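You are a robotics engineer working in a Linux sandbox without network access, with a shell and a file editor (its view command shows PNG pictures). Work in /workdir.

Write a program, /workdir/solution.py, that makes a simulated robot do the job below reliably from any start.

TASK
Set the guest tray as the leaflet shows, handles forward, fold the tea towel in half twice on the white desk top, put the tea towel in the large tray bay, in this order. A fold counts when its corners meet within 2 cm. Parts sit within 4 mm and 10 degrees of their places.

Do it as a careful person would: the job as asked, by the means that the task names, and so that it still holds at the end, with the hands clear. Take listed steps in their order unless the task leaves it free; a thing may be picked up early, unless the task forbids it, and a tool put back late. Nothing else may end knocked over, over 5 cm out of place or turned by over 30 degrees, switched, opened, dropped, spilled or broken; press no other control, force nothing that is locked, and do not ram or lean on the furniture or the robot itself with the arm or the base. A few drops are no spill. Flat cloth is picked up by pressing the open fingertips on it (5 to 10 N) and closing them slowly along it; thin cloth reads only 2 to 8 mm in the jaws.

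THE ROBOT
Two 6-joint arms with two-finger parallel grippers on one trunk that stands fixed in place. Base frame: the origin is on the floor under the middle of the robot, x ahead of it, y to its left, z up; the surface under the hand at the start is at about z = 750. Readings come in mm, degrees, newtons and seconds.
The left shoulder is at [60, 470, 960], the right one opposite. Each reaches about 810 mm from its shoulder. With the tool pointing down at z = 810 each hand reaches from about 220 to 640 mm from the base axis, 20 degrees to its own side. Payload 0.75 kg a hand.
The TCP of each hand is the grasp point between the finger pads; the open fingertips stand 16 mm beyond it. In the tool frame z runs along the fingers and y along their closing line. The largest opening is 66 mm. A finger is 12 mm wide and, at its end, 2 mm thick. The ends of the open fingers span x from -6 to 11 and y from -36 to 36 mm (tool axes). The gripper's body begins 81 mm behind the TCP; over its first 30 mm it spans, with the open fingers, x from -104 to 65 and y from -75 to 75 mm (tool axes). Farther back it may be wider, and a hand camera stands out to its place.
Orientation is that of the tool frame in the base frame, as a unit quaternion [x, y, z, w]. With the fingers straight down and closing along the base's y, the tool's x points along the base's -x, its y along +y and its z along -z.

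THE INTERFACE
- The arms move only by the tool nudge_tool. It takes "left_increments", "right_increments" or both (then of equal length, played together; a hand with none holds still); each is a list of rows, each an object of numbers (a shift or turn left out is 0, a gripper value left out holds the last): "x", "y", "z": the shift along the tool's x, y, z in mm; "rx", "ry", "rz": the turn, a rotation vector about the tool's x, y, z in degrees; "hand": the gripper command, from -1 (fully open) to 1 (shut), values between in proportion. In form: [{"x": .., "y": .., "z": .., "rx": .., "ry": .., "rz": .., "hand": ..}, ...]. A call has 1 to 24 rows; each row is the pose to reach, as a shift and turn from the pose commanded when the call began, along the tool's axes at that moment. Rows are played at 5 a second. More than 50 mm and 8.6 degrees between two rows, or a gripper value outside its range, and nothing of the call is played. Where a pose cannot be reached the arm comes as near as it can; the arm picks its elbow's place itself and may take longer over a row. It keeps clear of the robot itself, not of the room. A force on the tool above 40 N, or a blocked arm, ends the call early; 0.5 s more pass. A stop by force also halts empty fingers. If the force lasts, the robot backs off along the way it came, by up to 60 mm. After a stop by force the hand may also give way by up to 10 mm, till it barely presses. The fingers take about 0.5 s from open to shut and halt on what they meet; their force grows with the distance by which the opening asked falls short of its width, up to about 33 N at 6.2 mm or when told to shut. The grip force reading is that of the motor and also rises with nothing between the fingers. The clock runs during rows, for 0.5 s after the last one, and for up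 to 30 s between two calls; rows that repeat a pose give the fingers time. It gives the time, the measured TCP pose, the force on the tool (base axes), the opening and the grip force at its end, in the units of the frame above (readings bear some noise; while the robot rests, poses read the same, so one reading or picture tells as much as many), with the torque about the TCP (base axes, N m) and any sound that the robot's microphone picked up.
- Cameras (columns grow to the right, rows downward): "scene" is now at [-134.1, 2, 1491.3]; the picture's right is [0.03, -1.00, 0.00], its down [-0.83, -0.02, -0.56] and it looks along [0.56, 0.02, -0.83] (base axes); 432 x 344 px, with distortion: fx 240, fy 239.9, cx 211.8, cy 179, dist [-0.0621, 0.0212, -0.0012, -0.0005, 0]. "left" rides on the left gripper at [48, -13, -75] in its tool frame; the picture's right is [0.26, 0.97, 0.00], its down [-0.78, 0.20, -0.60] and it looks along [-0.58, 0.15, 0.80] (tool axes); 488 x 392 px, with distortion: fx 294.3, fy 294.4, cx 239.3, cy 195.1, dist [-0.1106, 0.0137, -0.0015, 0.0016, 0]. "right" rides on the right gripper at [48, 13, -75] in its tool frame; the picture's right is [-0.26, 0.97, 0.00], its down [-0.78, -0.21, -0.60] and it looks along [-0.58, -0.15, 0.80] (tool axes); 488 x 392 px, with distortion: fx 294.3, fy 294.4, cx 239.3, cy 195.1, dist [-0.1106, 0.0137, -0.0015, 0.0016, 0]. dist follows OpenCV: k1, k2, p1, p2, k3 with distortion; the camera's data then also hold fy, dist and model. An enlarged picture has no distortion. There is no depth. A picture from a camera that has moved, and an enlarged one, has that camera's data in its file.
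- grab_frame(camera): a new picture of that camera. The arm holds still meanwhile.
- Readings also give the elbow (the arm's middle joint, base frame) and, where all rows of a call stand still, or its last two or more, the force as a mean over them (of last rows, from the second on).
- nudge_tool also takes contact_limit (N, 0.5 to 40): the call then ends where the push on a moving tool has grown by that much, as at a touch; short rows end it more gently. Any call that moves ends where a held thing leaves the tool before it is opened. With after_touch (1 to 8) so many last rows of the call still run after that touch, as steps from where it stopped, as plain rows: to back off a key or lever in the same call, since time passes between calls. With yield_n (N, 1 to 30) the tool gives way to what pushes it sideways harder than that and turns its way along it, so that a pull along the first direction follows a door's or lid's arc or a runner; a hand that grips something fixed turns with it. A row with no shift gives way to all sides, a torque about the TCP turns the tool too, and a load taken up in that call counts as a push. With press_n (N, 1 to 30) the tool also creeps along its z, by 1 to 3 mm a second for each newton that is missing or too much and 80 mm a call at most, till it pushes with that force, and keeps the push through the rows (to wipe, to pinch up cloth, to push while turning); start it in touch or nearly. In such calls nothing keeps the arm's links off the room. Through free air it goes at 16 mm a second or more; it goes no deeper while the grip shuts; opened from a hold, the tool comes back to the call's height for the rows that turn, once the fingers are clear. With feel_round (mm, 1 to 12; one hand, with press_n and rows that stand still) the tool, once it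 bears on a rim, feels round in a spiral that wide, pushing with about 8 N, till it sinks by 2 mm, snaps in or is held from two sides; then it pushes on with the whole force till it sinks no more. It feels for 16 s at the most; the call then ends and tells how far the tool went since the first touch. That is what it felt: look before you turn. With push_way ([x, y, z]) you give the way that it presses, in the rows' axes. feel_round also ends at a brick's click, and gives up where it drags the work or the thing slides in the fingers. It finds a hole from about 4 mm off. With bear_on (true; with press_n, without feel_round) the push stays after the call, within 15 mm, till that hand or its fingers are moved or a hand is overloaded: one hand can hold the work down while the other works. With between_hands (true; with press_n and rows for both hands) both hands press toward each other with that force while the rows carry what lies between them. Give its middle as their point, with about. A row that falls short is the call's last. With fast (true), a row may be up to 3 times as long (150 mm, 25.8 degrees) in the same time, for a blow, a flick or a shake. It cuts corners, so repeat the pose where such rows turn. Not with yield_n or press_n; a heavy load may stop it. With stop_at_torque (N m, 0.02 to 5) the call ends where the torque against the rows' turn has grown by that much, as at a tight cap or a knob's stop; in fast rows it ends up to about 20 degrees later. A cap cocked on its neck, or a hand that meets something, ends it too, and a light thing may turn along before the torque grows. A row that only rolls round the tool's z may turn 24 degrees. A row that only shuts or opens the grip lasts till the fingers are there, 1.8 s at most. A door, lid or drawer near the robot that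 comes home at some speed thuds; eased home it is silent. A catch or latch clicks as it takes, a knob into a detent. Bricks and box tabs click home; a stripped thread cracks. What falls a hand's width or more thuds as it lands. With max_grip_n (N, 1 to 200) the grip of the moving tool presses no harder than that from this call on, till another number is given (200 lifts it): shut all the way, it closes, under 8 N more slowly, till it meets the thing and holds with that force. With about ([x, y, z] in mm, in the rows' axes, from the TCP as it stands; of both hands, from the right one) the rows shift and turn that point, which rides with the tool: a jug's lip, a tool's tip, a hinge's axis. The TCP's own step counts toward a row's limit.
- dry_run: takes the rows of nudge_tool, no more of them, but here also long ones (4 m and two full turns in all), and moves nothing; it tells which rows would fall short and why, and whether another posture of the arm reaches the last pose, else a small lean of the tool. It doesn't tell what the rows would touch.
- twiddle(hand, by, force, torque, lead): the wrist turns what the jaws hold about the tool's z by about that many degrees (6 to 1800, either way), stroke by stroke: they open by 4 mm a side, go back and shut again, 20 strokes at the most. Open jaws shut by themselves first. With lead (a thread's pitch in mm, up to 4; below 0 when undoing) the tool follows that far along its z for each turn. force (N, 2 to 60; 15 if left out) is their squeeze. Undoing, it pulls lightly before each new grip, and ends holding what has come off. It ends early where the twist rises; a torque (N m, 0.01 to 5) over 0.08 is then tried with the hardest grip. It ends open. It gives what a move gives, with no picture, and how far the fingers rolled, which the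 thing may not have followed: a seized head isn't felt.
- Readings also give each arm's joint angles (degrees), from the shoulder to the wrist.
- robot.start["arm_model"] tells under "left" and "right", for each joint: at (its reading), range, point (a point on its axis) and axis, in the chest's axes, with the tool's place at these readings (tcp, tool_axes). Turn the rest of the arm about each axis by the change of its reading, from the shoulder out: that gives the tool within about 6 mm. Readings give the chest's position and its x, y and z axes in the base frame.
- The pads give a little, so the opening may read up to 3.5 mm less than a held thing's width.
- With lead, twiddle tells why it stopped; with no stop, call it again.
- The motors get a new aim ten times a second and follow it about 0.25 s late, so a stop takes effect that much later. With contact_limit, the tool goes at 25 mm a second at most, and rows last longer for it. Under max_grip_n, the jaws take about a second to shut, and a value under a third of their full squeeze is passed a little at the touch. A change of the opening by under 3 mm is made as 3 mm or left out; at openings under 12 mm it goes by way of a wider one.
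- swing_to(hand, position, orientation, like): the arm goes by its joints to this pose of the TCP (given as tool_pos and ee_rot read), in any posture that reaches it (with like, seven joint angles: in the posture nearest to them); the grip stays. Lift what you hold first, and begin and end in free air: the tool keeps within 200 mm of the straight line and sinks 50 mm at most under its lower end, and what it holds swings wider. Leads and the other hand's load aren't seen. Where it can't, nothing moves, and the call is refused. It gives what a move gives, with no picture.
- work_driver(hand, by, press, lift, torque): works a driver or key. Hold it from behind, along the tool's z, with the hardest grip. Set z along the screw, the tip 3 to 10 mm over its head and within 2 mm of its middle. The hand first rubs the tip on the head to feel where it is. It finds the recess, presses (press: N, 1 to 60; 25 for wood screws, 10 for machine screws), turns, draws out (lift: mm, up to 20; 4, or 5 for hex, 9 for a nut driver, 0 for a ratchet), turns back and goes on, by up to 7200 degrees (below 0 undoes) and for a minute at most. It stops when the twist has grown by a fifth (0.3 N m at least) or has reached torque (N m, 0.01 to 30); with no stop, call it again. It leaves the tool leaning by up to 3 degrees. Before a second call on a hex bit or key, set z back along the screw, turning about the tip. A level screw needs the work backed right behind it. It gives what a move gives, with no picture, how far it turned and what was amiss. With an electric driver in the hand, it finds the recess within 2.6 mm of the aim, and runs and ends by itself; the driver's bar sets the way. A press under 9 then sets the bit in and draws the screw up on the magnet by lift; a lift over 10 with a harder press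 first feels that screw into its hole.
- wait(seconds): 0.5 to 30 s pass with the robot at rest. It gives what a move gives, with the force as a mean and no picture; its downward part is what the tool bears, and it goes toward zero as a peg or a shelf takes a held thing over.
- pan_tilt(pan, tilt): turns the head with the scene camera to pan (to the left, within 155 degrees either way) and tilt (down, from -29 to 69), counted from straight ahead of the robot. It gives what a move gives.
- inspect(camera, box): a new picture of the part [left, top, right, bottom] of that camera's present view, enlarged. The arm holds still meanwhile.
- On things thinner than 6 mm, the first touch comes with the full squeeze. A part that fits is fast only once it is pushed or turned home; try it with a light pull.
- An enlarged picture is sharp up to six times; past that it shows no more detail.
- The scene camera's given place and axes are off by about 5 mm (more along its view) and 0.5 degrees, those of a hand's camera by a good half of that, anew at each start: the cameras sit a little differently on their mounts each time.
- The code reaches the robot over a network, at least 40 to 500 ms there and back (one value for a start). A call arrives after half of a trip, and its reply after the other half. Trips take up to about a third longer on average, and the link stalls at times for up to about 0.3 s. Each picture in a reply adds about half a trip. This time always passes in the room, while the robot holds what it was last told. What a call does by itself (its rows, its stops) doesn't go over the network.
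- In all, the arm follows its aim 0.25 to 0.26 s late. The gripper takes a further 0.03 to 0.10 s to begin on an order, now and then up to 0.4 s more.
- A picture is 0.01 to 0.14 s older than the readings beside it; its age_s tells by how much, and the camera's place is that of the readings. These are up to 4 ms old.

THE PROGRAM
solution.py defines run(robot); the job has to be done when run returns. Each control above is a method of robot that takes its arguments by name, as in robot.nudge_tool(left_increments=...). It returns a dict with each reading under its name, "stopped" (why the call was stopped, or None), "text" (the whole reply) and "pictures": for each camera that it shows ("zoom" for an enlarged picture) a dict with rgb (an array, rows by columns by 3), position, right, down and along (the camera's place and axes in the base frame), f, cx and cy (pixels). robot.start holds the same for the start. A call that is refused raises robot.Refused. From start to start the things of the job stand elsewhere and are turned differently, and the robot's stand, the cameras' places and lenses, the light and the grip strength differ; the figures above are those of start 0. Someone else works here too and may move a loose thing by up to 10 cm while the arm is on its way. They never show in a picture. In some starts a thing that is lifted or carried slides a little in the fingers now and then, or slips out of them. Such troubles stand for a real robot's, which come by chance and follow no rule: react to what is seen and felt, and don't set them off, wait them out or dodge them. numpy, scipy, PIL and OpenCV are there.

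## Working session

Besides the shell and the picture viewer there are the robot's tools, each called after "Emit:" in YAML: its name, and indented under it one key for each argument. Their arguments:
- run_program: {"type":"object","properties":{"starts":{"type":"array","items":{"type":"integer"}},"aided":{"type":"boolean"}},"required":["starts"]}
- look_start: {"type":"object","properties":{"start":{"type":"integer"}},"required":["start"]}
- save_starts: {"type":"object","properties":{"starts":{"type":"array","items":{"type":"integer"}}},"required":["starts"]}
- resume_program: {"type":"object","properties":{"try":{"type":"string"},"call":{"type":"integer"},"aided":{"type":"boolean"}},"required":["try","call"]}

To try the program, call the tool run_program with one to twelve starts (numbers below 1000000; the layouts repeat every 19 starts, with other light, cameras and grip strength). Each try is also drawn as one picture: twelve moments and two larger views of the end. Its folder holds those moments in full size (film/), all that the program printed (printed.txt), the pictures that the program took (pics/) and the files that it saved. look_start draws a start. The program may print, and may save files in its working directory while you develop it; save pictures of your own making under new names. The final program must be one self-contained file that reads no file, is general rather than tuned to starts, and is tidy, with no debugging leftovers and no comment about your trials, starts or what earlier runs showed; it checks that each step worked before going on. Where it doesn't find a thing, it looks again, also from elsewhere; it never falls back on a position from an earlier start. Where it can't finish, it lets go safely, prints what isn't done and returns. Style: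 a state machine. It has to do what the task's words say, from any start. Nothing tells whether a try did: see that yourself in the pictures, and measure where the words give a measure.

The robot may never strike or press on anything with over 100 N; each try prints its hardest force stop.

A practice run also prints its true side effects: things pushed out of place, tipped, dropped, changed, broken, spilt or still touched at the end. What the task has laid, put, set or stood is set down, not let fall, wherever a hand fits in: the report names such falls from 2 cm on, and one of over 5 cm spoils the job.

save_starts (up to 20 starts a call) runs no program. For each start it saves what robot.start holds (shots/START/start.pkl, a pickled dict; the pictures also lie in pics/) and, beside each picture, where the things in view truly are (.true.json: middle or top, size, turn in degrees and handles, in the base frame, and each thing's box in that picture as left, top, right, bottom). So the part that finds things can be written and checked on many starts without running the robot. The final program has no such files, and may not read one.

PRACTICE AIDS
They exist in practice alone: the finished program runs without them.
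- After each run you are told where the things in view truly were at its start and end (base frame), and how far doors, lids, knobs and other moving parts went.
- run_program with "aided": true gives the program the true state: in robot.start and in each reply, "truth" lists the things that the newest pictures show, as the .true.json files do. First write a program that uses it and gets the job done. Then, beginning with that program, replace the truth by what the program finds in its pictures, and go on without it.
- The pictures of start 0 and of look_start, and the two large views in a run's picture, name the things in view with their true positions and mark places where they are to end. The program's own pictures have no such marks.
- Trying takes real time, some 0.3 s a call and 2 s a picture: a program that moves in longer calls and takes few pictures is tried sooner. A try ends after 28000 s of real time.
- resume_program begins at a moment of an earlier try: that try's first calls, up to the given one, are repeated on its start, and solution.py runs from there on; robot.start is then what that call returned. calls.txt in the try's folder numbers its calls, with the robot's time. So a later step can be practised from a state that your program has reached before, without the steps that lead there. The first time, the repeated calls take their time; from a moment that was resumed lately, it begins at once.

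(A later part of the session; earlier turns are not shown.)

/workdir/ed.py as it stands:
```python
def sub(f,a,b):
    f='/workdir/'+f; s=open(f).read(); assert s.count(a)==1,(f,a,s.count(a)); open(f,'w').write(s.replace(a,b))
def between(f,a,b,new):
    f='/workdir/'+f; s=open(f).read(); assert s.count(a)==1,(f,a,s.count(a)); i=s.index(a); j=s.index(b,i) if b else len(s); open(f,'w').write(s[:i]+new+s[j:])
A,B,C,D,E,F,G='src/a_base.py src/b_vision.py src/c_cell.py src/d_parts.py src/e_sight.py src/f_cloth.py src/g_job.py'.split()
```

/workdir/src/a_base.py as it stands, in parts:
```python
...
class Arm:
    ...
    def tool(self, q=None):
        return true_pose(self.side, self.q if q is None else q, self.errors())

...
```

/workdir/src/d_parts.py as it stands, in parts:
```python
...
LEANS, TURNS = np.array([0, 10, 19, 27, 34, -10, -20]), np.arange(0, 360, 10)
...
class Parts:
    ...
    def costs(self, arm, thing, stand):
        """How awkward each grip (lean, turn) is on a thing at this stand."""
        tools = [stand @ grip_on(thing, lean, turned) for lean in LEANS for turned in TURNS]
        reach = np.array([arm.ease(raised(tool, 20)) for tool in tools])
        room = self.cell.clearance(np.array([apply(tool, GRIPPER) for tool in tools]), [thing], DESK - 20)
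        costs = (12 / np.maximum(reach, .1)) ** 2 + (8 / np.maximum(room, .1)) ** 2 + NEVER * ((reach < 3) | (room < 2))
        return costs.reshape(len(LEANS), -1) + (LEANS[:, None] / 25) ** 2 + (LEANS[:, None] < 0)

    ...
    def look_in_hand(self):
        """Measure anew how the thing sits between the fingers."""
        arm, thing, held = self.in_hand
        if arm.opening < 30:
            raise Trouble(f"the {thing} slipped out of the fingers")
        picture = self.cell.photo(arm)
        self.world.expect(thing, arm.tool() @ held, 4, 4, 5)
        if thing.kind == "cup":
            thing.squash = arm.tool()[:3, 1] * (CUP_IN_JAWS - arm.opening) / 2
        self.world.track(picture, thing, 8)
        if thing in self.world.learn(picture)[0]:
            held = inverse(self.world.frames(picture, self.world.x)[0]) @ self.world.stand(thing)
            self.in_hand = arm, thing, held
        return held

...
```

```bash
cd /workdir && python3 - <<'EOF'
from ed import *
sub(D,"(LEANS[:, None] / 25) ** 2 + (LEANS[:, None] < 0)","((LEANS[:, None] - 8) / 25) ** 2 + .7 * (LEANS[:, None] <= 0)")
sub(D,"arm.tool() @ held, 4, 4, 5)","arm.tool() @ held, 3, 3, 3)")
EOF
cat cl2.py cl5.py cl6.py e15.py
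```

```text
import os
from scipy.interpolate import PchipInterpolator
NUMBER=int(os.getcwd().split('start')[-1]) if 'start' in os.getcwd() else 0
FLAT=np.array([1,1,0.]); OFFSET=np.zeros(3); TIPS=np.array([2.7,0,16])
def towel(robot,tag=''):
    for t in robot.truth:
        if t['name']=='tea towel':
            c=np.array(t['own_corners'],float); dbg('  towel',tag,len(LOG)-1,c.astype(int).tolist(),t['lies_open'],t['top_z'],'near',(c[1]-c[0]),'far',(c[2]-c[3])); return c
def snap(C,tag='',box=((220,100),(780,630),760)):
    C.pic=C.zoom(box_corners(*box)); return towel(C.robot,tag)+OFFSET
def away(C,tag='',**k):
    L=C.arms['left']; C.park(L); return snap(C,tag,**k)
def tips_pose(L,p,yaw,tilt=np.zeros(3),toward=None,elbow=34):
    toward=bearing(p-SHOULDER['left']) if toward is None else toward
    for l in range(0,60):
        R=turn(-l*heading(toward+90))@turn(np.cross(tilt,UP))@turn([0,0,yaw])@turn([0,180,0]); T=pose(p-R@TIPS,R)
        low=min((R@(x,y,0))[2] for x in(-4.5,4.8) for y in(-1,1)); T=raised(T,-low)
        q=L.solve(T)
        if q is not None and q[2]>elbow and q[1]<65.5:
            if L.margin(T)<0: raise Trouble(f'limit {q}')
            return T
    raise Trouble('reach')
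def tips(L): return apply(L.tool(),TIPS)
def yaw_of(L): return bearing(L.tool()[:3,1])-90
def pushway(L):
    t=L.tool(); J=np.array([apply(L.tool(L.q+.1*s),(0,0,16))-apply(t,(0,0,16)) for s in np.eye(6)])/.1
    give=J.T@(np.array([.15,.15,.125,.5,.5,.5])*J[:,2]); return (t[:3,:3].T@-unit(give)).tolist()
def flat_pose(L,g,yaw): return tips_pose(L,g,yaw,toward=yaw if abs(wrap(yaw-bearing(g-SHOULDER['left'])))<90 else yaw+180)
def pinch(C,g,yaw,w=24,N=7,z=DESK+1):
    L=C.arms['left']; g=np.array([g[0],g[1],z]); T=flat_pose(L,g,yaw)
    C.travel(L,raised(T,35)); L.jaws(w,w); L.line(raised(T,8)); L.line(raised(T,1.5),6); L.settle(apply(T,TIPS)+UP*1.5,TIPS,1.5,1)
    L.jaws(*[w]*8,press_n=N,push_way=pushway(L))
    L.jaws(*np.linspace(w,0,int(w/4)+1),0,0,press_n=N,push_way=pushway(L)); dbg('    closed',len(LOG)-1,'g',g,'yaw',round(yaw),'off',tips(L)-g,'open',L.opening); C.photo(L); L.last_way*=0
    return L.opening>.6
def carry(L,poses,speed=14):
    poses=[L.tool()]+list(poses); R0=poses[0][:3,:3]
    v=np.array([np.r_[apply(T,TIPS),turn_vector(T[:3,:3]@R0.T)] for T in poses]); d=np.r_[0,np.cumsum(np.linalg.norm(np.diff(v,axis=0),axis=1)+.01)]; f=PchipInterpolator(d/d[-1],v)
    def at(t): x=f(t); R=turn(x[3:])@R0; return pose(x[:3]-R@TIPS,R)
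    r=L.follow(at,speed); dbg('    led',tips(L),r and r[:60],'open',L.opening); return r
def arch(L,t,H,yaw1,tilt=np.zeros(3)):
    g,yaw0=tips(L),yaw_of(L); yaw1=yaw0+wrap(yaw1-yaw0)
    return [tips_pose(L,g+(t-g)*s+UP*H*h,yaw0+(yaw1-yaw0)*s,tilt*s) for s,h in ((.25,.57),(.5,1),(.75,.6),(1,0))]
def setup(robot):
    C=Cell(robot); L,R=C.arms['left'],C.arms['right']; W=C.world
    C.park(L); C.park(R)
    if not os.environ.get('MOCK'): C.find_rings(); C.find_leaflet(); C.calibrate(L); C.park(L)
    return C
def wedge(C,near,reach=25):
    pts,rgb,sh=C.pic.plan(752,near-reach-60,near+reach+60,1.5); f=np.log((rgb[...,1]+3)/(rgb[...,2]+3)); lo=np.percentile(f[sh],15)
    f=np.clip((f-lo-.075)/.03,-1,1)*sh; sq=square_of_shifts(54,1.5).reshape(73,73,2)[...,::-1]; best=(-1,)
    for b in range(0,360,4):
        a1,a2=sq@heading(b-45)[:2],sq@heading(b+45)[:2]; m=np.minimum(a1,a2); k=np.clip(m/1.5,-1,1)*(abs(m)<9)*(np.maximum(a1,a2)<45); k=np.where(k>0,k/k[k>0].sum(),k/-k[k<0].sum())/2
        r=cv2.filter2D(f.astype(np.float32),-1,k)*(np.linalg.norm((pts-near)[...,:2],axis=-1)<reach)
        if r.max()>best[0]: best=r.max(),pts.reshape(-1,3)[r.argmax()],b
    C.score=best[0]; return best[1:]
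def begin(robot):
    C=setup(robot); c=snap(C,'begin'); OFFSET[:]=np.median([wedge(C,p)[0]-p for p in c if p[0]>270],0)*FLAT; dbg('offset',OFFSET); return C,c+OFFSET
def axes(c): return unit((c[2]+c[3]-c[0]-c[1])*FLAT),unit((c[0]+c[3]-c[1]-c[2])*FLAT)
def hand_yaw(closing,like): return like+(closing-90-like+90)%180-90

BOX=((220,100),(780,630),850)

def lift(L,h):
    T=raised(L.tool(),h); carry(L,[T if L.margin(T)>8 else tips_pose(L,tips(L)+UP*h,yaw_of(L))],10)
def mid_fold(C,c,H,beyond,shift):
    L=C.arms['left']; u,v=axes(c); pinch(C,(c[1]+c[2])/2+8*v,bearing(u),24); c=snap(C); along=(tips(L)-(c[1]+c[2])/2)@u
    carry(L,arch(L,(c[0]+c[3])/2*FLAT+beyond*v+(shift+along)*u+UP*(DESK+8),H,bearing(u))); comb(C,v,11); return away(C,'MID')
def comb(C,out,z,far=30,w=12,tilt=np.zeros(3)):
    L=C.arms['left']; C.photo(L); L.jaws(w,w); p=tips(L)*FLAT
    carry(L,[tips_pose(L,p+s*far*out+UP*(DESK+z+h),yaw_of(L),tilt) for s,h in ((.4,0),(1,3))],6); lift(L,30); C.photo(L)
def iron(C,p,yaw):
    L=C.arms['left']; L.jaws(0,0); T=tips_pose(L,p*FLAT+UP*(DESK+4),yaw); carry(L,[tips_pose(L,p*FLAT+UP*(DESK+40),yaw)]); carry(L,[T],6); L.jaws(*[0]*10,press_n=4,push_way=pushway(L)); C.photo(L); L.last_way*=0; lift(L,35); C.photo(L)
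def flap(C,c,far,hl,edge,pitch,z,ironed,FH=110,short=8):
    L=C.arms['left']; i,j=(2,3) if far>0 else (1,0); w=hl+2
    for attempt in range(3):
        p,b=wedge(C,c[i]); dbg('   wedge',p-c[i],b,C.score); u=unit((c[3]-c[0])*FLAT); out=heading(bearing(u)+90-40*far*(1-edge)); yaw0=hand_yaw(b-45*far*edge,-30*far)
        C.travel(L,raised(flat_pose(L,p+10*heading(b)+22*heading(yaw0+180),yaw0),55)); L.jaws(40,40); C.pic=C.photo(L); p2,b2=wedge(C,p,12); dbg('   hand',p2-c[i],b2,C.score)
        if C.score>.7: p,b=p2,b2
        way=b-45*far*edge; yaw0=hand_yaw(way,yaw0)
        if pinch(C,p+(hl-w/2)*heading(way)+edge*10*heading(way+90*far),yaw0,w):
            c=snap(C); t=c[j]*FLAT-short*out-edge*10*far*u+UP*(DESK+z); tilt=pitch*np.cross(u,UP)
            if not carry(L,arch(L,t,FH,hand_yaw(bearing(out),yaw0),tilt)): break
        L.jaws(w,w); lift(L,30); c=away(C,'MISS'); hl+=2; w+=2
    snap(C); comb(C,out,11,tilt=tilt); c=away(C,'FLAP')
    if ironed: iron(C,c[i]-4*out,hand_yaw(bearing(out),yaw0)); c=away(C,'FLAP')
    return c
def second(C,c,w2,pitch,shallow,offset=3):
    L=C.arms['left']; u=unit((c[3]-c[0])*FLAT); v=np.cross(UP,u); yaw=bearing(u)-90; g=(c[0]+c[3])/2*FLAT-74*v+offset*u
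    pinch(C,g,yaw,w2,z=DESK+3); snap(C); carry(L,[tips_pose(L,g+UP*(DESK+110),yaw),tips_pose(L,g+UP*(DESK+240),yaw)],10); snap(C,'hang',BOX)
    tray=C.tray() if C.leaflet is not None else pose((530,30,755)); way=-tray[:3,1]; end=apply(tray,(-RINGS_TO_BAY+10,180,0))*FLAT; yaw=bearing(way)+90; length=216-w2/2
    P=lambda s,h,l:tips_pose(L,end-s*way+UP*(DESK+9+h),yaw,-way*pitch*l)
    carry(L,[P(length+shallow,length+25,.3)],10); snap(C,'turned',BOX)
    carry(L,[P(length+shallow-25,length+2,.3),P(length-45,length-42,.5)],10); snap(C,'touched',BOX); carry(L,[P(length/2,length/2-8,.8),P(35,22,1),P(0,0,1)],10); snap(C,'laid',BOX); C.photo(L)
    grip=tips(L); L.jaws(10,20,20); L.line(L.tool()@pose((0,0,-45)),8); C.photo(L); return away(C,'SECOND'),grip,way,yaw,tray
def to_bay(C,grip,way,yaw,tray,inset,w,H):
    L=C.arms['left']; box=((220,-150),(620,460),800); pinch(C,grip-inset*way,yaw,w,z=DESK+6); g=tips(L)*FLAT; snap(C,'held',box)
    end=apply(tray,(-RINGS_TO_BAY,-90,0))*FLAT; P=lambda p,h:tips_pose(L,p+UP*(DESK+h),yaw,toward=bearing(way))
    carry(L,[P(g+8*way,28),P(g+40*way,H),P((g+end)/2,H)],8); snap(C,'half',box); carry(L,[P(end-50*way,H-5),P(end,17)],8); snap(C,'in',box)
    L.jaws(10,20,20); L.line(L.tool()@pose((0,0,-45)),8); C.photo(L); return away(C,'BAY',box=box)
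if os.environ.get('MOCK'):
    STATE=[np.array([[315,513,752],[301,219,751],[718,202,754],[727,500,752.]])]
    def towel(robot,tag=''):
        c=STATE[0]
        if tag=='MID': c[1],c[2]=(420,320,751),(560,310,751)
        if tag=='FLAP': i=2 if c[2,1]<400 else 1; c[i]=c[3 if i==2 else 0]
        return c.copy()
    def wedge(C,p,r=0): C.score=1; return p,56 if p[0]>480 else 100
def pinch2(C,g,yaw,w,tilt,N=7,z=DESK+3):
    L=C.arms['left']; g=np.array([g[0],g[1],z]); T=tips_pose(L,g,yaw,tilt,toward=yaw if abs(wrap(yaw-bearing(g-SHOULDER['left'])))<90 else yaw+180)
    C.travel(L,raised(T,35)); L.jaws(w,w); L.line(raised(T,8)); L.line(raised(T,1.5),6); L.settle(apply(T,TIPS)+UP*1.5,TIPS,1.5,1)
    L.jaws(*[w]*8,press_n=N,push_way=pushway(L)); dbg('    pressed',tips(L)-g,'roll',np.degrees(L.tool()[2,1]),'wanted',np.degrees(T[2,1]))
    L.jaws(*np.linspace(w,0,int(w/4)+1),0,0,press_n=N,push_way=pushway(L)); dbg('    closed',len(LOG)-1,'g',g,'yaw',round(yaw),'off',tips(L)-g,'open',L.opening); C.photo(L); L.last_way*=0
    return L.opening>.6
def roll_over(C,aim,n,R,H,delta,yaw1,b_apex,c):
    L=C.arms['left']; g=tips(L); yaw0=yaw_of(L); yaw1=yaw0+wrap(yaw1-yaw0)
    def path(t):
        K=t*FLAT+UP*DESK-R*n; b0=(g-K)@n; e=(g-K)*FLAT-b0*n; r=R+delta
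        return [tips_pose(L,K+b*n+h*UP+s*e,yaw1+(yaw0-yaw1)*s) for b,h,s in ((b0+.5*(b_apex-b0),.57*H+4,.75),(b_apex,H+6,.5),(r*.574,r*.819+4,.28),(r*.883,r*.47+4,.1),(R,t[2]-DESK,0))]
    if carry(L,path(aim(c))[:2]): return False
    if carry(L,path(aim(snap(C,'apex')))[2:]): return False
    snap(C,'down'); return True
def mid2(C,c,H,delta,shift):
    L=C.arms['left']; u,v=axes(c); pinch(C,(c[1]+c[2])/2+8*v,bearing(u),24); c=snap(C); along=(tips(L)-(c[1]+c[2])/2)@u
    roll_over(C,lambda c:(c[0]+c[3])/2*FLAT-20*v+(shift+along)*u+UP*(DESK+8),v,128,H,delta,bearing(u),0,c); comb(C,v,11); return away(C,'MID')
def flap4(C,c,far,H,delta,aim_uv,z=20,hl=22):
    L=C.arms['left']; i,j=(2,3) if far>0 else (1,0); w=hl+2; u=unit((c[3]-c[0])*FLAT); v=np.cross(UP,u)
    for attempt in range(3):
        p,b=wedge(C,c[i]); dbg('   wedge',p-c[i],b,C.score); yaw0=hand_yaw(b,-30*far)
        C.travel(L,raised(flat_pose(L,p+10*heading(b)+22*heading(yaw0+180),yaw0),55)); L.jaws(40,40); C.pic=C.photo(L); p2,b2=wedge(C,p,12); dbg('   hand',p2-c[i],b2,C.score)
        if C.score>.7: p,b=p2,b2
        yaw0=hand_yaw(b,yaw0); out=heading(bearing(v)-40*far); yaw1=yaw0+wrap(bearing(out)-b)
        if pinch(C,p+(hl-w/2)*heading(b),yaw0,w) and roll_over(C,lambda c:c[j]*FLAT+aim_uv[0]*far*u+aim_uv[1]*v+UP*(DESK+z),v,132,H,delta,yaw1,35,snap(C)): break
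        L.jaws(w,w); lift(L,30); c=away(C,'MISS'); hl+=2; w+=2
    comb(C,out,11); return away(C,'FLAP')
def direct3(C,c,d,w,outside,roll,pitch,z,K,high=220):
    L=C.arms['left']; u,v=strip_axes(c); p=(c[0]+c[1])/2*FLAT; p=p+min((c[0]-p)@u,(c[1]-p)@u)*u; yaw=bearing(u)-90
    for attempt in range(2):
        pinch2(C,p+(w/2-outside)*u-d*v,yaw,w,roll*u); g=tips(L)*FLAT; snap(C)
        if L.opening>.6 and not carry(L,[tips_pose(L,g+UP*(DESK+60)+8*u,yaw),tips_pose(L,g+UP*(DESK+high)+25*u,yaw)],10): break
        L.jaws(w,w); lift(L,30); c=away(C,'MISS'); w+=6
    c=snap(C,'hang',BOX); short=w-outside-6
    def aim(c):
        F=(c[2]+c[3])/2*FLAT; a=unit(F-tips(L)*FLAT-d*v) if np.linalg.norm(F-tips(L)*FLAT)>170 else aim.a; aim.a=a
        return F-d*np.cross(UP,a)-short*a+UP*(DESK+z),a
    aim.a=u; t,a=aim(c); yaw=bearing(a)-90; g=tips(L); P=lambda p,s=1:tips_pose(L,p,yaw,-a*pitch*s)
    carry(L,[P(g+(t-g)*.55+UP*12,.6)],10); c=snap(C,'half',BOX); t,a=aim(c); carry(L,[P(t,1)],10); snap(C,'laid',BOX); C.photo(L); t=t*FLAT+UP*DESK
    if K==1: L.jaws(12,12); carry(L,[P(t+8*a+UP*(z+8)),P(t+25*a+UP*(z+16)),P(t+55*a+UP*(z+8))],5)
    if K in(2,3): L.jaws(12,12); carry(L,[P(t+15*a+UP*12),P(t+50*a+UP*12)],5)
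    if K==4: L.jaws(6,6); carry(L,[P(t+25*a+UP*(z+10)),P(t+60*a+UP*(z+15))],25)
    if K==5: L.jaws(12,12); carry(L,[P(t+30*a+UP*(z-4)),P(t+55*a+UP*(z-4))],5)
    lift(L,30); C.photo(L); c=away(C,'SECOND')
    if K==3:
        L.jaws(0,0); Q=lambda s,h:tips_pose(L,t+s*a+UP*h,yaw,a*20)
        C.travel(L,Q(-40,50)); carry(L,[Q(-35,13)],8); C.photo(L); carry(L,[Q(-15,11),Q(0,12),Q(15,20),Q(45,26)],5); lift(L,20); C.photo(L); c=away(C,'SECOND')
    return c,a
def drag(C,c,a,w,H):
    L=C.arms['left']; box=((220,-150),(620,620),800); tray=C.tray() if C.leaflet is not None else pose((530,30,755)); way=-tray[:3,1]
    mid=(c[2]+c[3])/2*FLAT-74*np.cross(UP,a); crease=mid-208*a
    pts=mid-np.outer(np.arange(120,260),a)+UP*(DESK+5); rgb=sample(C.pic.rgb,C.pic.pixels(pts[:,None]+np.outer(np.arange(-30,31,5),np.cross(UP,a)))).mean(1); f=np.log(rgb[:,1]/rgb[:,2])
    if not os.environ.get('MOCK'): k=np.nonzero(f>f[-10:].mean()+.07)[0].max(); crease=pts[k]*FLAT; dbg('   crease at',120+k)
    yaw=bearing(a)-90; pinch2(C,crease+(w/2-3)*a,yaw,w,a*4,z=DESK+7); g=tips(L)*FLAT; snap(C,'held',box)
    end=apply(tray,(-RINGS_TO_BAY,-90,0))*FLAT; rim=apply(tray,(-RINGS_TO_BAY-15,190,0))*FLAT; last=bearing(-way)-90
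    P=lambda p,h,s:tips_pose(L,p+UP*(DESK+h),yaw+(last-yaw)*s,toward=bearing(way) if s==1 else None)
    carry(L,[P(g-15*a+5*way,25,.05),P(np.array([rim[0]-15,.7*g[1]+.3*rim[1],0]),30,.45),P(rim,H,.9)],8); snap(C,'rim',box)
    carry(L,[P((rim+end)/2,H,1),P(end-50*way,H-5,1),P(end,17,1)],8); snap(C,'in',box)
    L.jaws(10,20,20); L.line(L.tool()@pose((0,0,-45)),8); C.photo(L); return away(C,'BAY',box=box)
def release(C,out,mode,low,back=25,reach=25,w=50):
    L=C.arms['left']; t=tips(L)*FLAT+UP*DESK; yaw=yaw_of(L); C.photo(L)
    if mode==0: L.jaws(16,32,32); lift(L,35); C.photo(L); return
    if mode==1: L.jaws(16,w,w,w)
    if mode==2: L.jaws(16,32,32); lift(L,30); L.jaws(0,0); w=0
    def Q(s,h):
        T=tips_pose(L,t+(s+w/2)*out+UP*h,yaw,out*(20 if mode==2 else 8)); side=-np.sign(T[:3,1]@out)
        tip=apply(T,[(x,side*w/2,16) for x in(-1.8,7.5)]); return pose(T[:3,3]+(t+s*out-tip.mean(0))*FLAT+UP*(DESK+h-tip[:,2].min()),T[:3,:3])
    carry(L,[Q(-back,low+22),Q(-back,low+2)] if mode==2 or back>30 else [Q(-back,low+1)],7); C.photo(L)
    carry(L,[Q(-back/2,low),Q(0,low+1),Q(reach*.5,low+8),Q(reach+5,low+16),Q(reach+10,low+45)],6); C.photo(L)
def over(C,aim,H,yaw1,c):
    L=C.arms['left']; path=arch(L,aim(c),H,yaw1)
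    if carry(L,path[:2]): return False
    c2=snap(C,'apex'); path[2][:3,3]+=(aim(c2)-aim(c))*.5
    if carry(L,[path[2],tips_pose(L,aim(c2),yaw1)]): return False
    snap(C,'down'); return True
def mid3(C,c,H,beyond,shift,mode):
    L=C.arms['left']; u,v=axes(c); pinch(C,(c[1]+c[2])/2+8*v,bearing(u),24); c=snap(C); along=(tips(L)-(c[1]+c[2])/2)@u
    roll_over(C,lambda c:(c[0]+c[3])/2*FLAT+beyond*v+(shift+along)*u+UP*(DESK+10),v,128,H,-10,bearing(u),0,c); release(C,v,mode,7); return away(C,'MID')
def flap5(C,c,far,H,delta,aim_uv,mode,z=18,hl=22):
    L=C.arms['left']; i,j=(2,3) if far>0 else (1,0); w=hl+2; u=unit((c[3]-c[0])*FLAT); v=np.cross(UP,u)
    for attempt in range(3):
        p,b=wedge(C,c[i]); dbg('   wedge',p-c[i],b,C.score); yaw0=hand_yaw(b,-30*far)
        C.travel(L,raised(flat_pose(L,p+10*heading(b)+22*heading(yaw0+180),yaw0),55)); L.jaws(40,40); C.pic=C.photo(L); p2,b2=wedge(C,p,12); dbg('   hand',p2-c[i],b2,C.score)
        if C.score>.7: p,b=p2,b2
        yaw0=hand_yaw(b,yaw0); out=heading(bearing(v)-40*far); yaw1=yaw0+wrap(bearing(out)-b)
        if pinch(C,p+(hl-w/2)*heading(b),yaw0,w) and roll_over(C,lambda c:c[j]*FLAT+aim_uv[0]*far*u+aim_uv[1]*v+UP*(DESK+z),v,132,H,delta,yaw1,35,snap(C)): break
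        L.jaws(w,w); lift(L,30); c=away(C,'MISS'); hl+=2; w+=2
    release(C,out,mode,7); return away(C,'FLAP')
def direct4(C,c,d,w,outside,z,mode,back,high=220):
    L=C.arms['left']; u,v=strip_axes(c); p=(c[0]+c[1])/2*FLAT; p=p+min((c[0]-p)@u,(c[1]-p)@u)*u; yaw=bearing(u)-90
    for attempt in range(2):
        pinch2(C,p+(w/2-outside)*u-d*v,yaw,w,0*u); g=tips(L)*FLAT; snap(C)
        if L.opening>.6 and not carry(L,[tips_pose(L,g+UP*(DESK+60)+8*u,yaw),tips_pose(L,g+UP*(DESK+high)+25*u,yaw)],10): break
        L.jaws(w,w); lift(L,30); c=away(C,'MISS'); w+=6
    c=snap(C,'hang',BOX); short=w-outside-4
    def aim(c):
        F=(c[2]+c[3])/2*FLAT; a=unit(F-tips(L)*FLAT-d*v) if np.linalg.norm(F-tips(L)*FLAT)>170 else aim.a; aim.a=a
        return F-d*np.cross(UP,a)-short*a+UP*(DESK+z),a
    aim.a=u; t,a=aim(c); yaw=bearing(a)-90; g=tips(L); P=lambda p:tips_pose(L,p,yaw)
    carry(L,[P(g+(t-g)*.55+UP*12)],10); c=snap(C,'half',BOX); t,a=aim(c); carry(L,[P(t)],10); snap(C,'laid')
    release(C,a,mode,11,back,40,66); return away(C,'SECOND'),a
STARTS=[203,222,241,260,207,226,245,264,208,227,246,265]
def main(robot):
    k=STARTS.index(NUMBER); C,c=begin(robot); L=C.arms['left']
    S=[(44,2,18,1,33),(44,2,18,2,40),(40,0,18,1,45),(48,2,18,2,45),(44,-2,18,1,33),(40,2,18,2,40)][k%6]
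    V=[(0,0),(0,1),(1,0),(1,1)][k%4]+[(170,-12,130,-5),(150,-12,130,-5),(150,-5,150,-12)][k//4]
    dbg('VARIANT',*V,'/',*S); c=mid3(C,c,158,-15,-6,V[0])
    c=flap5(C,c,1,*V[2:4],(-10,-12),V[1]); c=flap5(C,c,-1,*V[4:],(-6,-10),V[1])
    c,a=direct4(C,c,72,*S)
if os.environ.get('MOCK'):
    STATE=[np.array([[302,592,752],[281,298,751],[697,271,754],[713,568,752.]])]; N=[0]
    def towel(robot,tag=''):
        c=STATE[0]
        if tag=='MID': c[1],c[2]=(440,400,751),(560,390,751)
        if tag=='FLAP': i=2 if c[2,1]<400 else 1; c[i]=c[3 if i==2 else 0]
        if tag=='hang': c[2:,0]=590
        return c.copy()
    def wedge(C,p,r=0): C.score=1; return p,(50 if p[0]>480 else 112)
```

```bash
cd /workdir && ls && wc -l src/* && cat src/a_base.py
```

```text
an1.py
an10.py
an11.py
an12.py
an13.py
an14.py
an2.py
an20.py
an21.py
an22.py
an23.py
an24.py
an3.py
an4.py
an5.py
an6.py
an7.py
an8.py
an9.py
cl.py
cl2.py
cl3.py
cl4.py
cl5.py
cl6.py
cmp.py
cmp2.py
cmp3.py
dev0.py
dev1.py
dump1.py
e1.py
e10.py
e11.py
e12.py
e13.py
e14.py
e15.py
e2.py
e3.py
e4.py
e5.py
e6.py
e7.py
e8.py
e9.py
ed.py
hand.py
kin.py
last.sh
mk.sh
mock.py
mont.py
names.py
off1.py
off2.py
off3.py
off4.py
off5.py
off6.py
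offplan.py
p1.py
p2.py
pics
plan.py
replay.py
runs
sheet.py
shots
show.sh
smoke.py
smoke2.py
solution.py
src
src_v1
start0
tile.py
v
vis0.py
vis1.py
  267 src/a_base.py
  432 src/b_vision.py
  206 src/c_cell.py
  168 src/d_parts.py
   83 src/g_job.py
 1156 total
import cv2
import numpy as np

DESK = 750.0
UP, LEVEL = np.array([0.0, 0.0, 1.0]), np.array([1.0, 1.0, 0.0])
SIDES = ("left", "right")


class Trouble(Exception):
    """A step did not work out as planned."""


# ---------------------------------------------------------------- geometry

def turn(vector):
    """Rotation matrix of a rotation vector in degrees."""
    return cv2.Rodrigues(np.radians(np.asarray(vector, float)))[0]


def turn_vector(rotation):
    """Rotation vector, in degrees, of a rotation matrix."""
    skew = np.array([rotation[2, 1] - rotation[1, 2], rotation[0, 2] - rotation[2, 0],
                     rotation[1, 0] - rotation[0, 1]]) / 2
    sine, cosine = np.linalg.norm(skew), (np.trace(rotation[:3, :3]) - 1) / 2
    if cosine < -0.9:
        return np.degrees(cv2.Rodrigues(np.ascontiguousarray(rotation[:3, :3]))[0].ravel())
    return np.degrees(skew * np.arctan2(sine, cosine) / max(sine, 1e-12))


def pose(position=(0, 0, 0), rotation=np.eye(3)):
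    matrix = np.eye(4)
    matrix[:3, :3], matrix[:3, 3] = rotation, position
    return matrix


def small_pose(six):
    return pose(six[:3], turn(six[3:6]))


def inverse(matrix):
    return pose(-matrix[:3, 3] @ matrix[:3, :3], matrix[:3, :3].T)


def apply(matrix, points):
    return np.asarray(points, float) @ matrix[:3, :3].T + matrix[:3, 3]


def raised(matrix, height):
    return pose(matrix[:3, 3] + height * UP, matrix[:3, :3])


def spun(matrix, degrees):
    return matrix @ pose(rotation=turn([0, 0, degrees]))


def heading(degrees):
    """Level unit vector(s) of the given bearing(s)."""
    angle = np.radians(degrees)
    return np.stack([np.cos(angle), np.sin(angle), 0 * angle], -1)


def bearing(vector):
    return np.degrees(np.arctan2(vector[1], vector[0]))


def wrap(degrees):
    return (degrees + 180) % 360 - 180


def unit(vector):
    return vector / (np.linalg.norm(vector, axis=-1, keepdims=True) + 1e-12)


def tool_pose(point, yaw, lean, at=(0, 0, 0)):
    """Pose that has the tool's point `at` on `point`, the fingers leaning toward `yaw`."""
    rotation = turn([0, 0, yaw]) @ turn([0, 180 - lean, 0])
    return pose(point - rotation @ np.asarray(at, float), rotation)


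# -------------------------------------------------------------------- arms

SHOULDER = {"left": np.array([60.0, 470.0, 960.0]), "right": np.array([60.0, -470.0, 960.0])}
UPPER_ARM, FOREARM, HAND = np.array([59.55, 0.0, 300.0]), 300.0, 199.5
WRIST_TO_TOOL = turn([0, 90, 0])
JOINT_LOW = np.array([-120, -95, 16, -120, 14, -168])
JOINT_HIGH = np.array([120, 66, 170, 120, 120, 168])
LINK_WEIGHT = np.array([[0, 0, 0], [.8, .7, .9], [0, .7, .9], [0, 0, .9], [0, 0, .9], [0, 0, .9]]) * 9.81e-3


def chain(side, q):
    """Tool pose of the ideal arm and the torques that its weight puts on the joints."""
    frames = [turn([0, 0, q[0]])]
    for vector in ([0, q[1], 0], [0, q[2] - 90, 0], [q[3], 0, 0], [0, q[4], 0], [q[5], 0, 0]):
        frames.append(frames[-1] @ turn(vector))
    shoulder = SHOULDER[side]
    elbow = shoulder + frames[1] @ UPPER_ARM
    wrist = elbow + frames[2][:, 0] * FOREARM
    axes = np.array([frame[:, k] for frame, k in zip(frames, (2, 1, 1, 0, 1, 0))])
    pivots = np.array([shoulder, shoulder, elbow, wrist, wrist, wrist])
    masses = np.array([.3 * shoulder + .7 * elbow, (elbow + wrist) / 2, wrist + 100 * axes[5]])
    lever = LINK_WEIGHT @ masses - LINK_WEIGHT.sum(1)[:, None] * pivots
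    torque = lever[:, 0] * axes[:, 1] - lever[:, 1] * axes[:, 0]
    return pose(wrist + HAND * axes[5], frames[5] @ WRIST_TO_TOOL), torque


def joints_for(side, tool):
    """Joint angles of the ideal arm for a tool pose, or None beyond its reach."""
    wrist = tool[:3, 3] - HAND * tool[:3, 2] - SHOULDER[side]
    span, upper = np.linalg.norm(wrist), np.linalg.norm(UPPER_ARM)
    if not 30 < span < upper + FOREARM:
        return None
    at_shoulder = np.degrees(np.arccos((upper ** 2 + span ** 2 - FOREARM ** 2) / (2 * upper * span)))
    at_elbow = np.degrees(np.arccos((upper ** 2 + FOREARM ** 2 - span ** 2) / (2 * upper * FOREARM)))
    slant = np.degrees(np.arccos(wrist[2] / span)) - at_shoulder
    q1 = slant - np.degrees(np.arctan2(UPPER_ARM[0], UPPER_ARM[2]))
    pitch = slant + 90 - at_elbow
    m = (turn([0, 0, bearing(wrist)]) @ turn([0, pitch, 0])).T @ tool[:3, :3] @ WRIST_TO_TOOL.T
    wrist_angles = np.arctan2(m[1, 0], -m[2, 0]), np.arccos(np.clip(m[0, 0], -1, 1)), np.arctan2(m[0, 1], m[0, 2])
    return np.r_[bearing(wrist), q1, pitch - q1 + 90, np.degrees(wrist_angles)]


def true_pose(side, q, errors):
    """Where the tool really is, given the arm's errors: joint zeros, flex, and seat of the base."""
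    bent = q + errors[:6] + np.r_[0, errors[6:10], 0] * chain(side, q)[1]
    return base_error(side, errors) @ chain(side, bent)[0]


def base_error(side, errors):
    return pose(SHOULDER[side]) @ small_pose(errors[10:16]) @ pose(-SHOULDER[side])


def sag_and_slack(torque):
    """How far each soft joint sags under load, and how far friction holds it back."""
    sag = np.array([0, .1, 0, 0, .08, 0]) + np.array([0, .15, .125, 0, .5, 0]) * torque
    slack = np.array([.3, .12, 0, .12, .12, .35]) + np.array([0, .08, .13, 0, 0, 0]) * abs(torque)
    return sag, slack


class Arm:
    """Moves one arm to true poses, making up for its errors, sag and friction."""

    def __init__(self, robot, side, errors):
        self.robot, self.side, self.errors = robot, side, errors
        self.read(robot.start)
        self.aimed = self.q

    def read(self, reply):
        x, y, z, w = unit(np.array(reply[self.side + "_ee_rot"], float))
        angle = np.degrees(2 * np.arctan2(np.linalg.norm([x, y, z]), w))
        self.q = joints_for(self.side, pose(reply[self.side + "_tool_pos"], turn(unit(np.array([x, y, z])) * angle)))
        self.opening = reply[self.side + "_opening"]
        self.force = np.array(reply[self.side + "_wrist_force"])

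    def tool(self, q=None):
        return true_pose(self.side, self.q if q is None else q, self.errors())

    def solve(self, tool, rough=False):
        """Joint readings at which the tool really has this pose, or None."""
        errors = self.errors()
        q = joints_for(self.side, inverse(base_error(self.side, errors)) @ tool)
        if q is None:
            return None
        q = q - errors[:6]
        if not rough:
            q = q - np.r_[0, errors[6:10], 0] * chain(self.side, q)[1]
        q[5] = wrap(q[5])
        return q

    def margin(self, tool):
        """Degrees that the tightest joint has to spare at this pose."""
        q = self.solve(tool, rough=True)
        return -90.0 if q is None else min((q - JOINT_LOW).min(), (JOINT_HIGH - q).min())

    def ease(self, tool):
        """Like `margin`, but wary of a stretched elbow, where the arm is hard to steer."""
        q = self.solve(tool, rough=True)
        return -90.0 if q is None else min((q - JOINT_LOW).min() + 6, (JOINT_HIGH - q).min() + 6, q[2] - 22)

    def within_reach(self, tool):
        """The pose, drawn toward the shoulder as far as the arm needs."""
        tool = tool.copy()
        for _ in range(40):
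            if self.ease(tool) < 6:
                tool[:3, 3] += 4 * unit((SHOULDER[self.side] - tool[:3, 3]) * LEVEL)
        return tool

    def command(self, q, way=0):
        """The pose to ask for so that the joints get to q, turning this way against their friction."""
        sag, slack = sag_and_slack(chain(self.side, q)[1])
        return chain(self.side, q - sag + slack * way)[0]

    def send(self, rows, **options):
        reply = self.robot.nudge_tool(**{self.side + "_increments": rows}, **options)
        self.read(reply)
        if reply["stopped"]:
            raise Trouble(f"the {self.side} arm was stopped: {reply['stopped']}")

    def play(self, path, **options):
        """Go through a list of joint readings, and end with no push left on the joints."""
        for part in np.array_split(np.array(path), -(-len(path) // 20)):
            origin = inverse(self.command(self.q + np.clip((self.aimed - self.q) / 2, -.3, .3)))
            last, way, commands = self.q, np.zeros(6), []
            for q in part:
                turning = abs(q - last) > 0.05
                way, last = np.where(turning, np.sign(q - last), way), np.where(turning, q, last)
                commands.append(self.command(q, way))
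            rows, self.aimed = [np.zeros(6)], part[-1]
            for command in commands + 2 * commands[-1:] + [self.command(self.aimed)]:
                row = np.r_[(origin @ command)[:3, 3], turn_vector(origin @ command)]
                length = np.linalg.norm((row - rows[-1]).reshape(2, 3), axis=1) / [48, 8.4]
                rows += list(np.linspace(rows[-1], row, int(length.max()) + 2)[1:])
            for first in range(1, len(rows), 24):
                steps = [inverse(small_pose(rows[first - 1])) @ small_pose(row) for row in rows[first:first + 24]]
                self.send([dict(zip(("x", "y", "z", "rx", "ry", "rz"), np.r_[step[:3, 3], turn_vector(step)].tolist()))
                           for step in steps], **options)
            if abs(self.q - self.aimed).max() > 12:
                raise Trouble(f"the {self.side} hand fell short of its aim")

    def paced(self, joints_at, speed):
        """Cut a path (a function on 0..1) into rows that start and end gently."""
        marks = np.linspace(0, 1, 61)
        tools = [chain(self.side, joints_at(mark))[0] for mark in marks]
        steps = [inverse(a) @ b for a, b in zip(tools, tools[1:])]
        effort = np.cumsum([0] + [max(np.linalg.norm(step[:3, 3]) / speed,
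                                      np.linalg.norm(turn_vector(step)) / 6.0, 1e-6) for step in steps])
        shares = np.cumsum(np.r_[.5, np.ones(int(effort[-1])), .5]) if effort[-1] > .5 else np.ones(1)
        return [joints_at(mark) for mark in np.interp(shares / shares[-1] * effort[-1], effort, marks)]

    def swing(self, route, speed=27.0):
        """Go by way of these joint readings, all joints turning evenly between them."""
        route = np.array(route)
        marks = np.cumsum(np.r_[0, abs(np.diff(route, axis=0)).max(1) + 1e-6])
        self.play(self.paced(lambda t: np.array([np.interp(t * marks[-1], marks, angles) for angles in route.T]), speed))

    def follow(self, tool_at, speed=20.0):
        """Lead the tool from where it is along a path of true poses (a function on 0..1)."""
        def joints_at(t):
            q = self.solve(tool_at(t))
            if q is None:
                raise Trouble(f"the path is beyond the reach of the {self.side} arm")
            return q
        lag = self.q - joints_at(0)
        self.play(self.paced(lambda t: joints_at(t) + (1 - t) ** 2 * lag, speed))

    def line(self, goal, speed=20.0):
        start = self.tool()
        swivel = turn_vector(start[:3, :3].T @ goal[:3, :3])
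        self.follow(lambda t: pose(start[:3, 3] + t * (goal - start)[:3, 3], start[:3, :3] @ turn(t * swivel)), speed)

    def settle(self, point, at=(0, 0, 0), within=1.0, tries=3, **options):
        """Bring the tool's point `at` onto a nearby `point`, by the shoulder and the wrist alone."""
        fine = np.eye(6)[[1, 3, 4]]
        for _ in range(tries):
            start = end = self.q
            if np.linalg.norm((point - apply(self.tool(), at)) * [1, 1, .4]) < within:
                break
            for _ in range(2):
                here = apply(self.tool(end), at)
                slopes = np.array([apply(self.tool(end + .1 * step), at) - here for step in fine]) / .1
                end = end + np.linalg.solve(slopes.T, point - here) @ fine
            end = np.where(abs(end - start) > .12, end, start)
            self.play(self.paced(lambda t: start + t * (end - start), 7), **options)
        return point - apply(self.tool(), at)

    def jaws(self, *openings, **options):
        """Set the jaws to these openings (mm), a row each, with the arm standing still."""
        self.send([{"hand": float(np.clip(1 - opening / 33, -1, 1))} for opening in openings], **options)
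```

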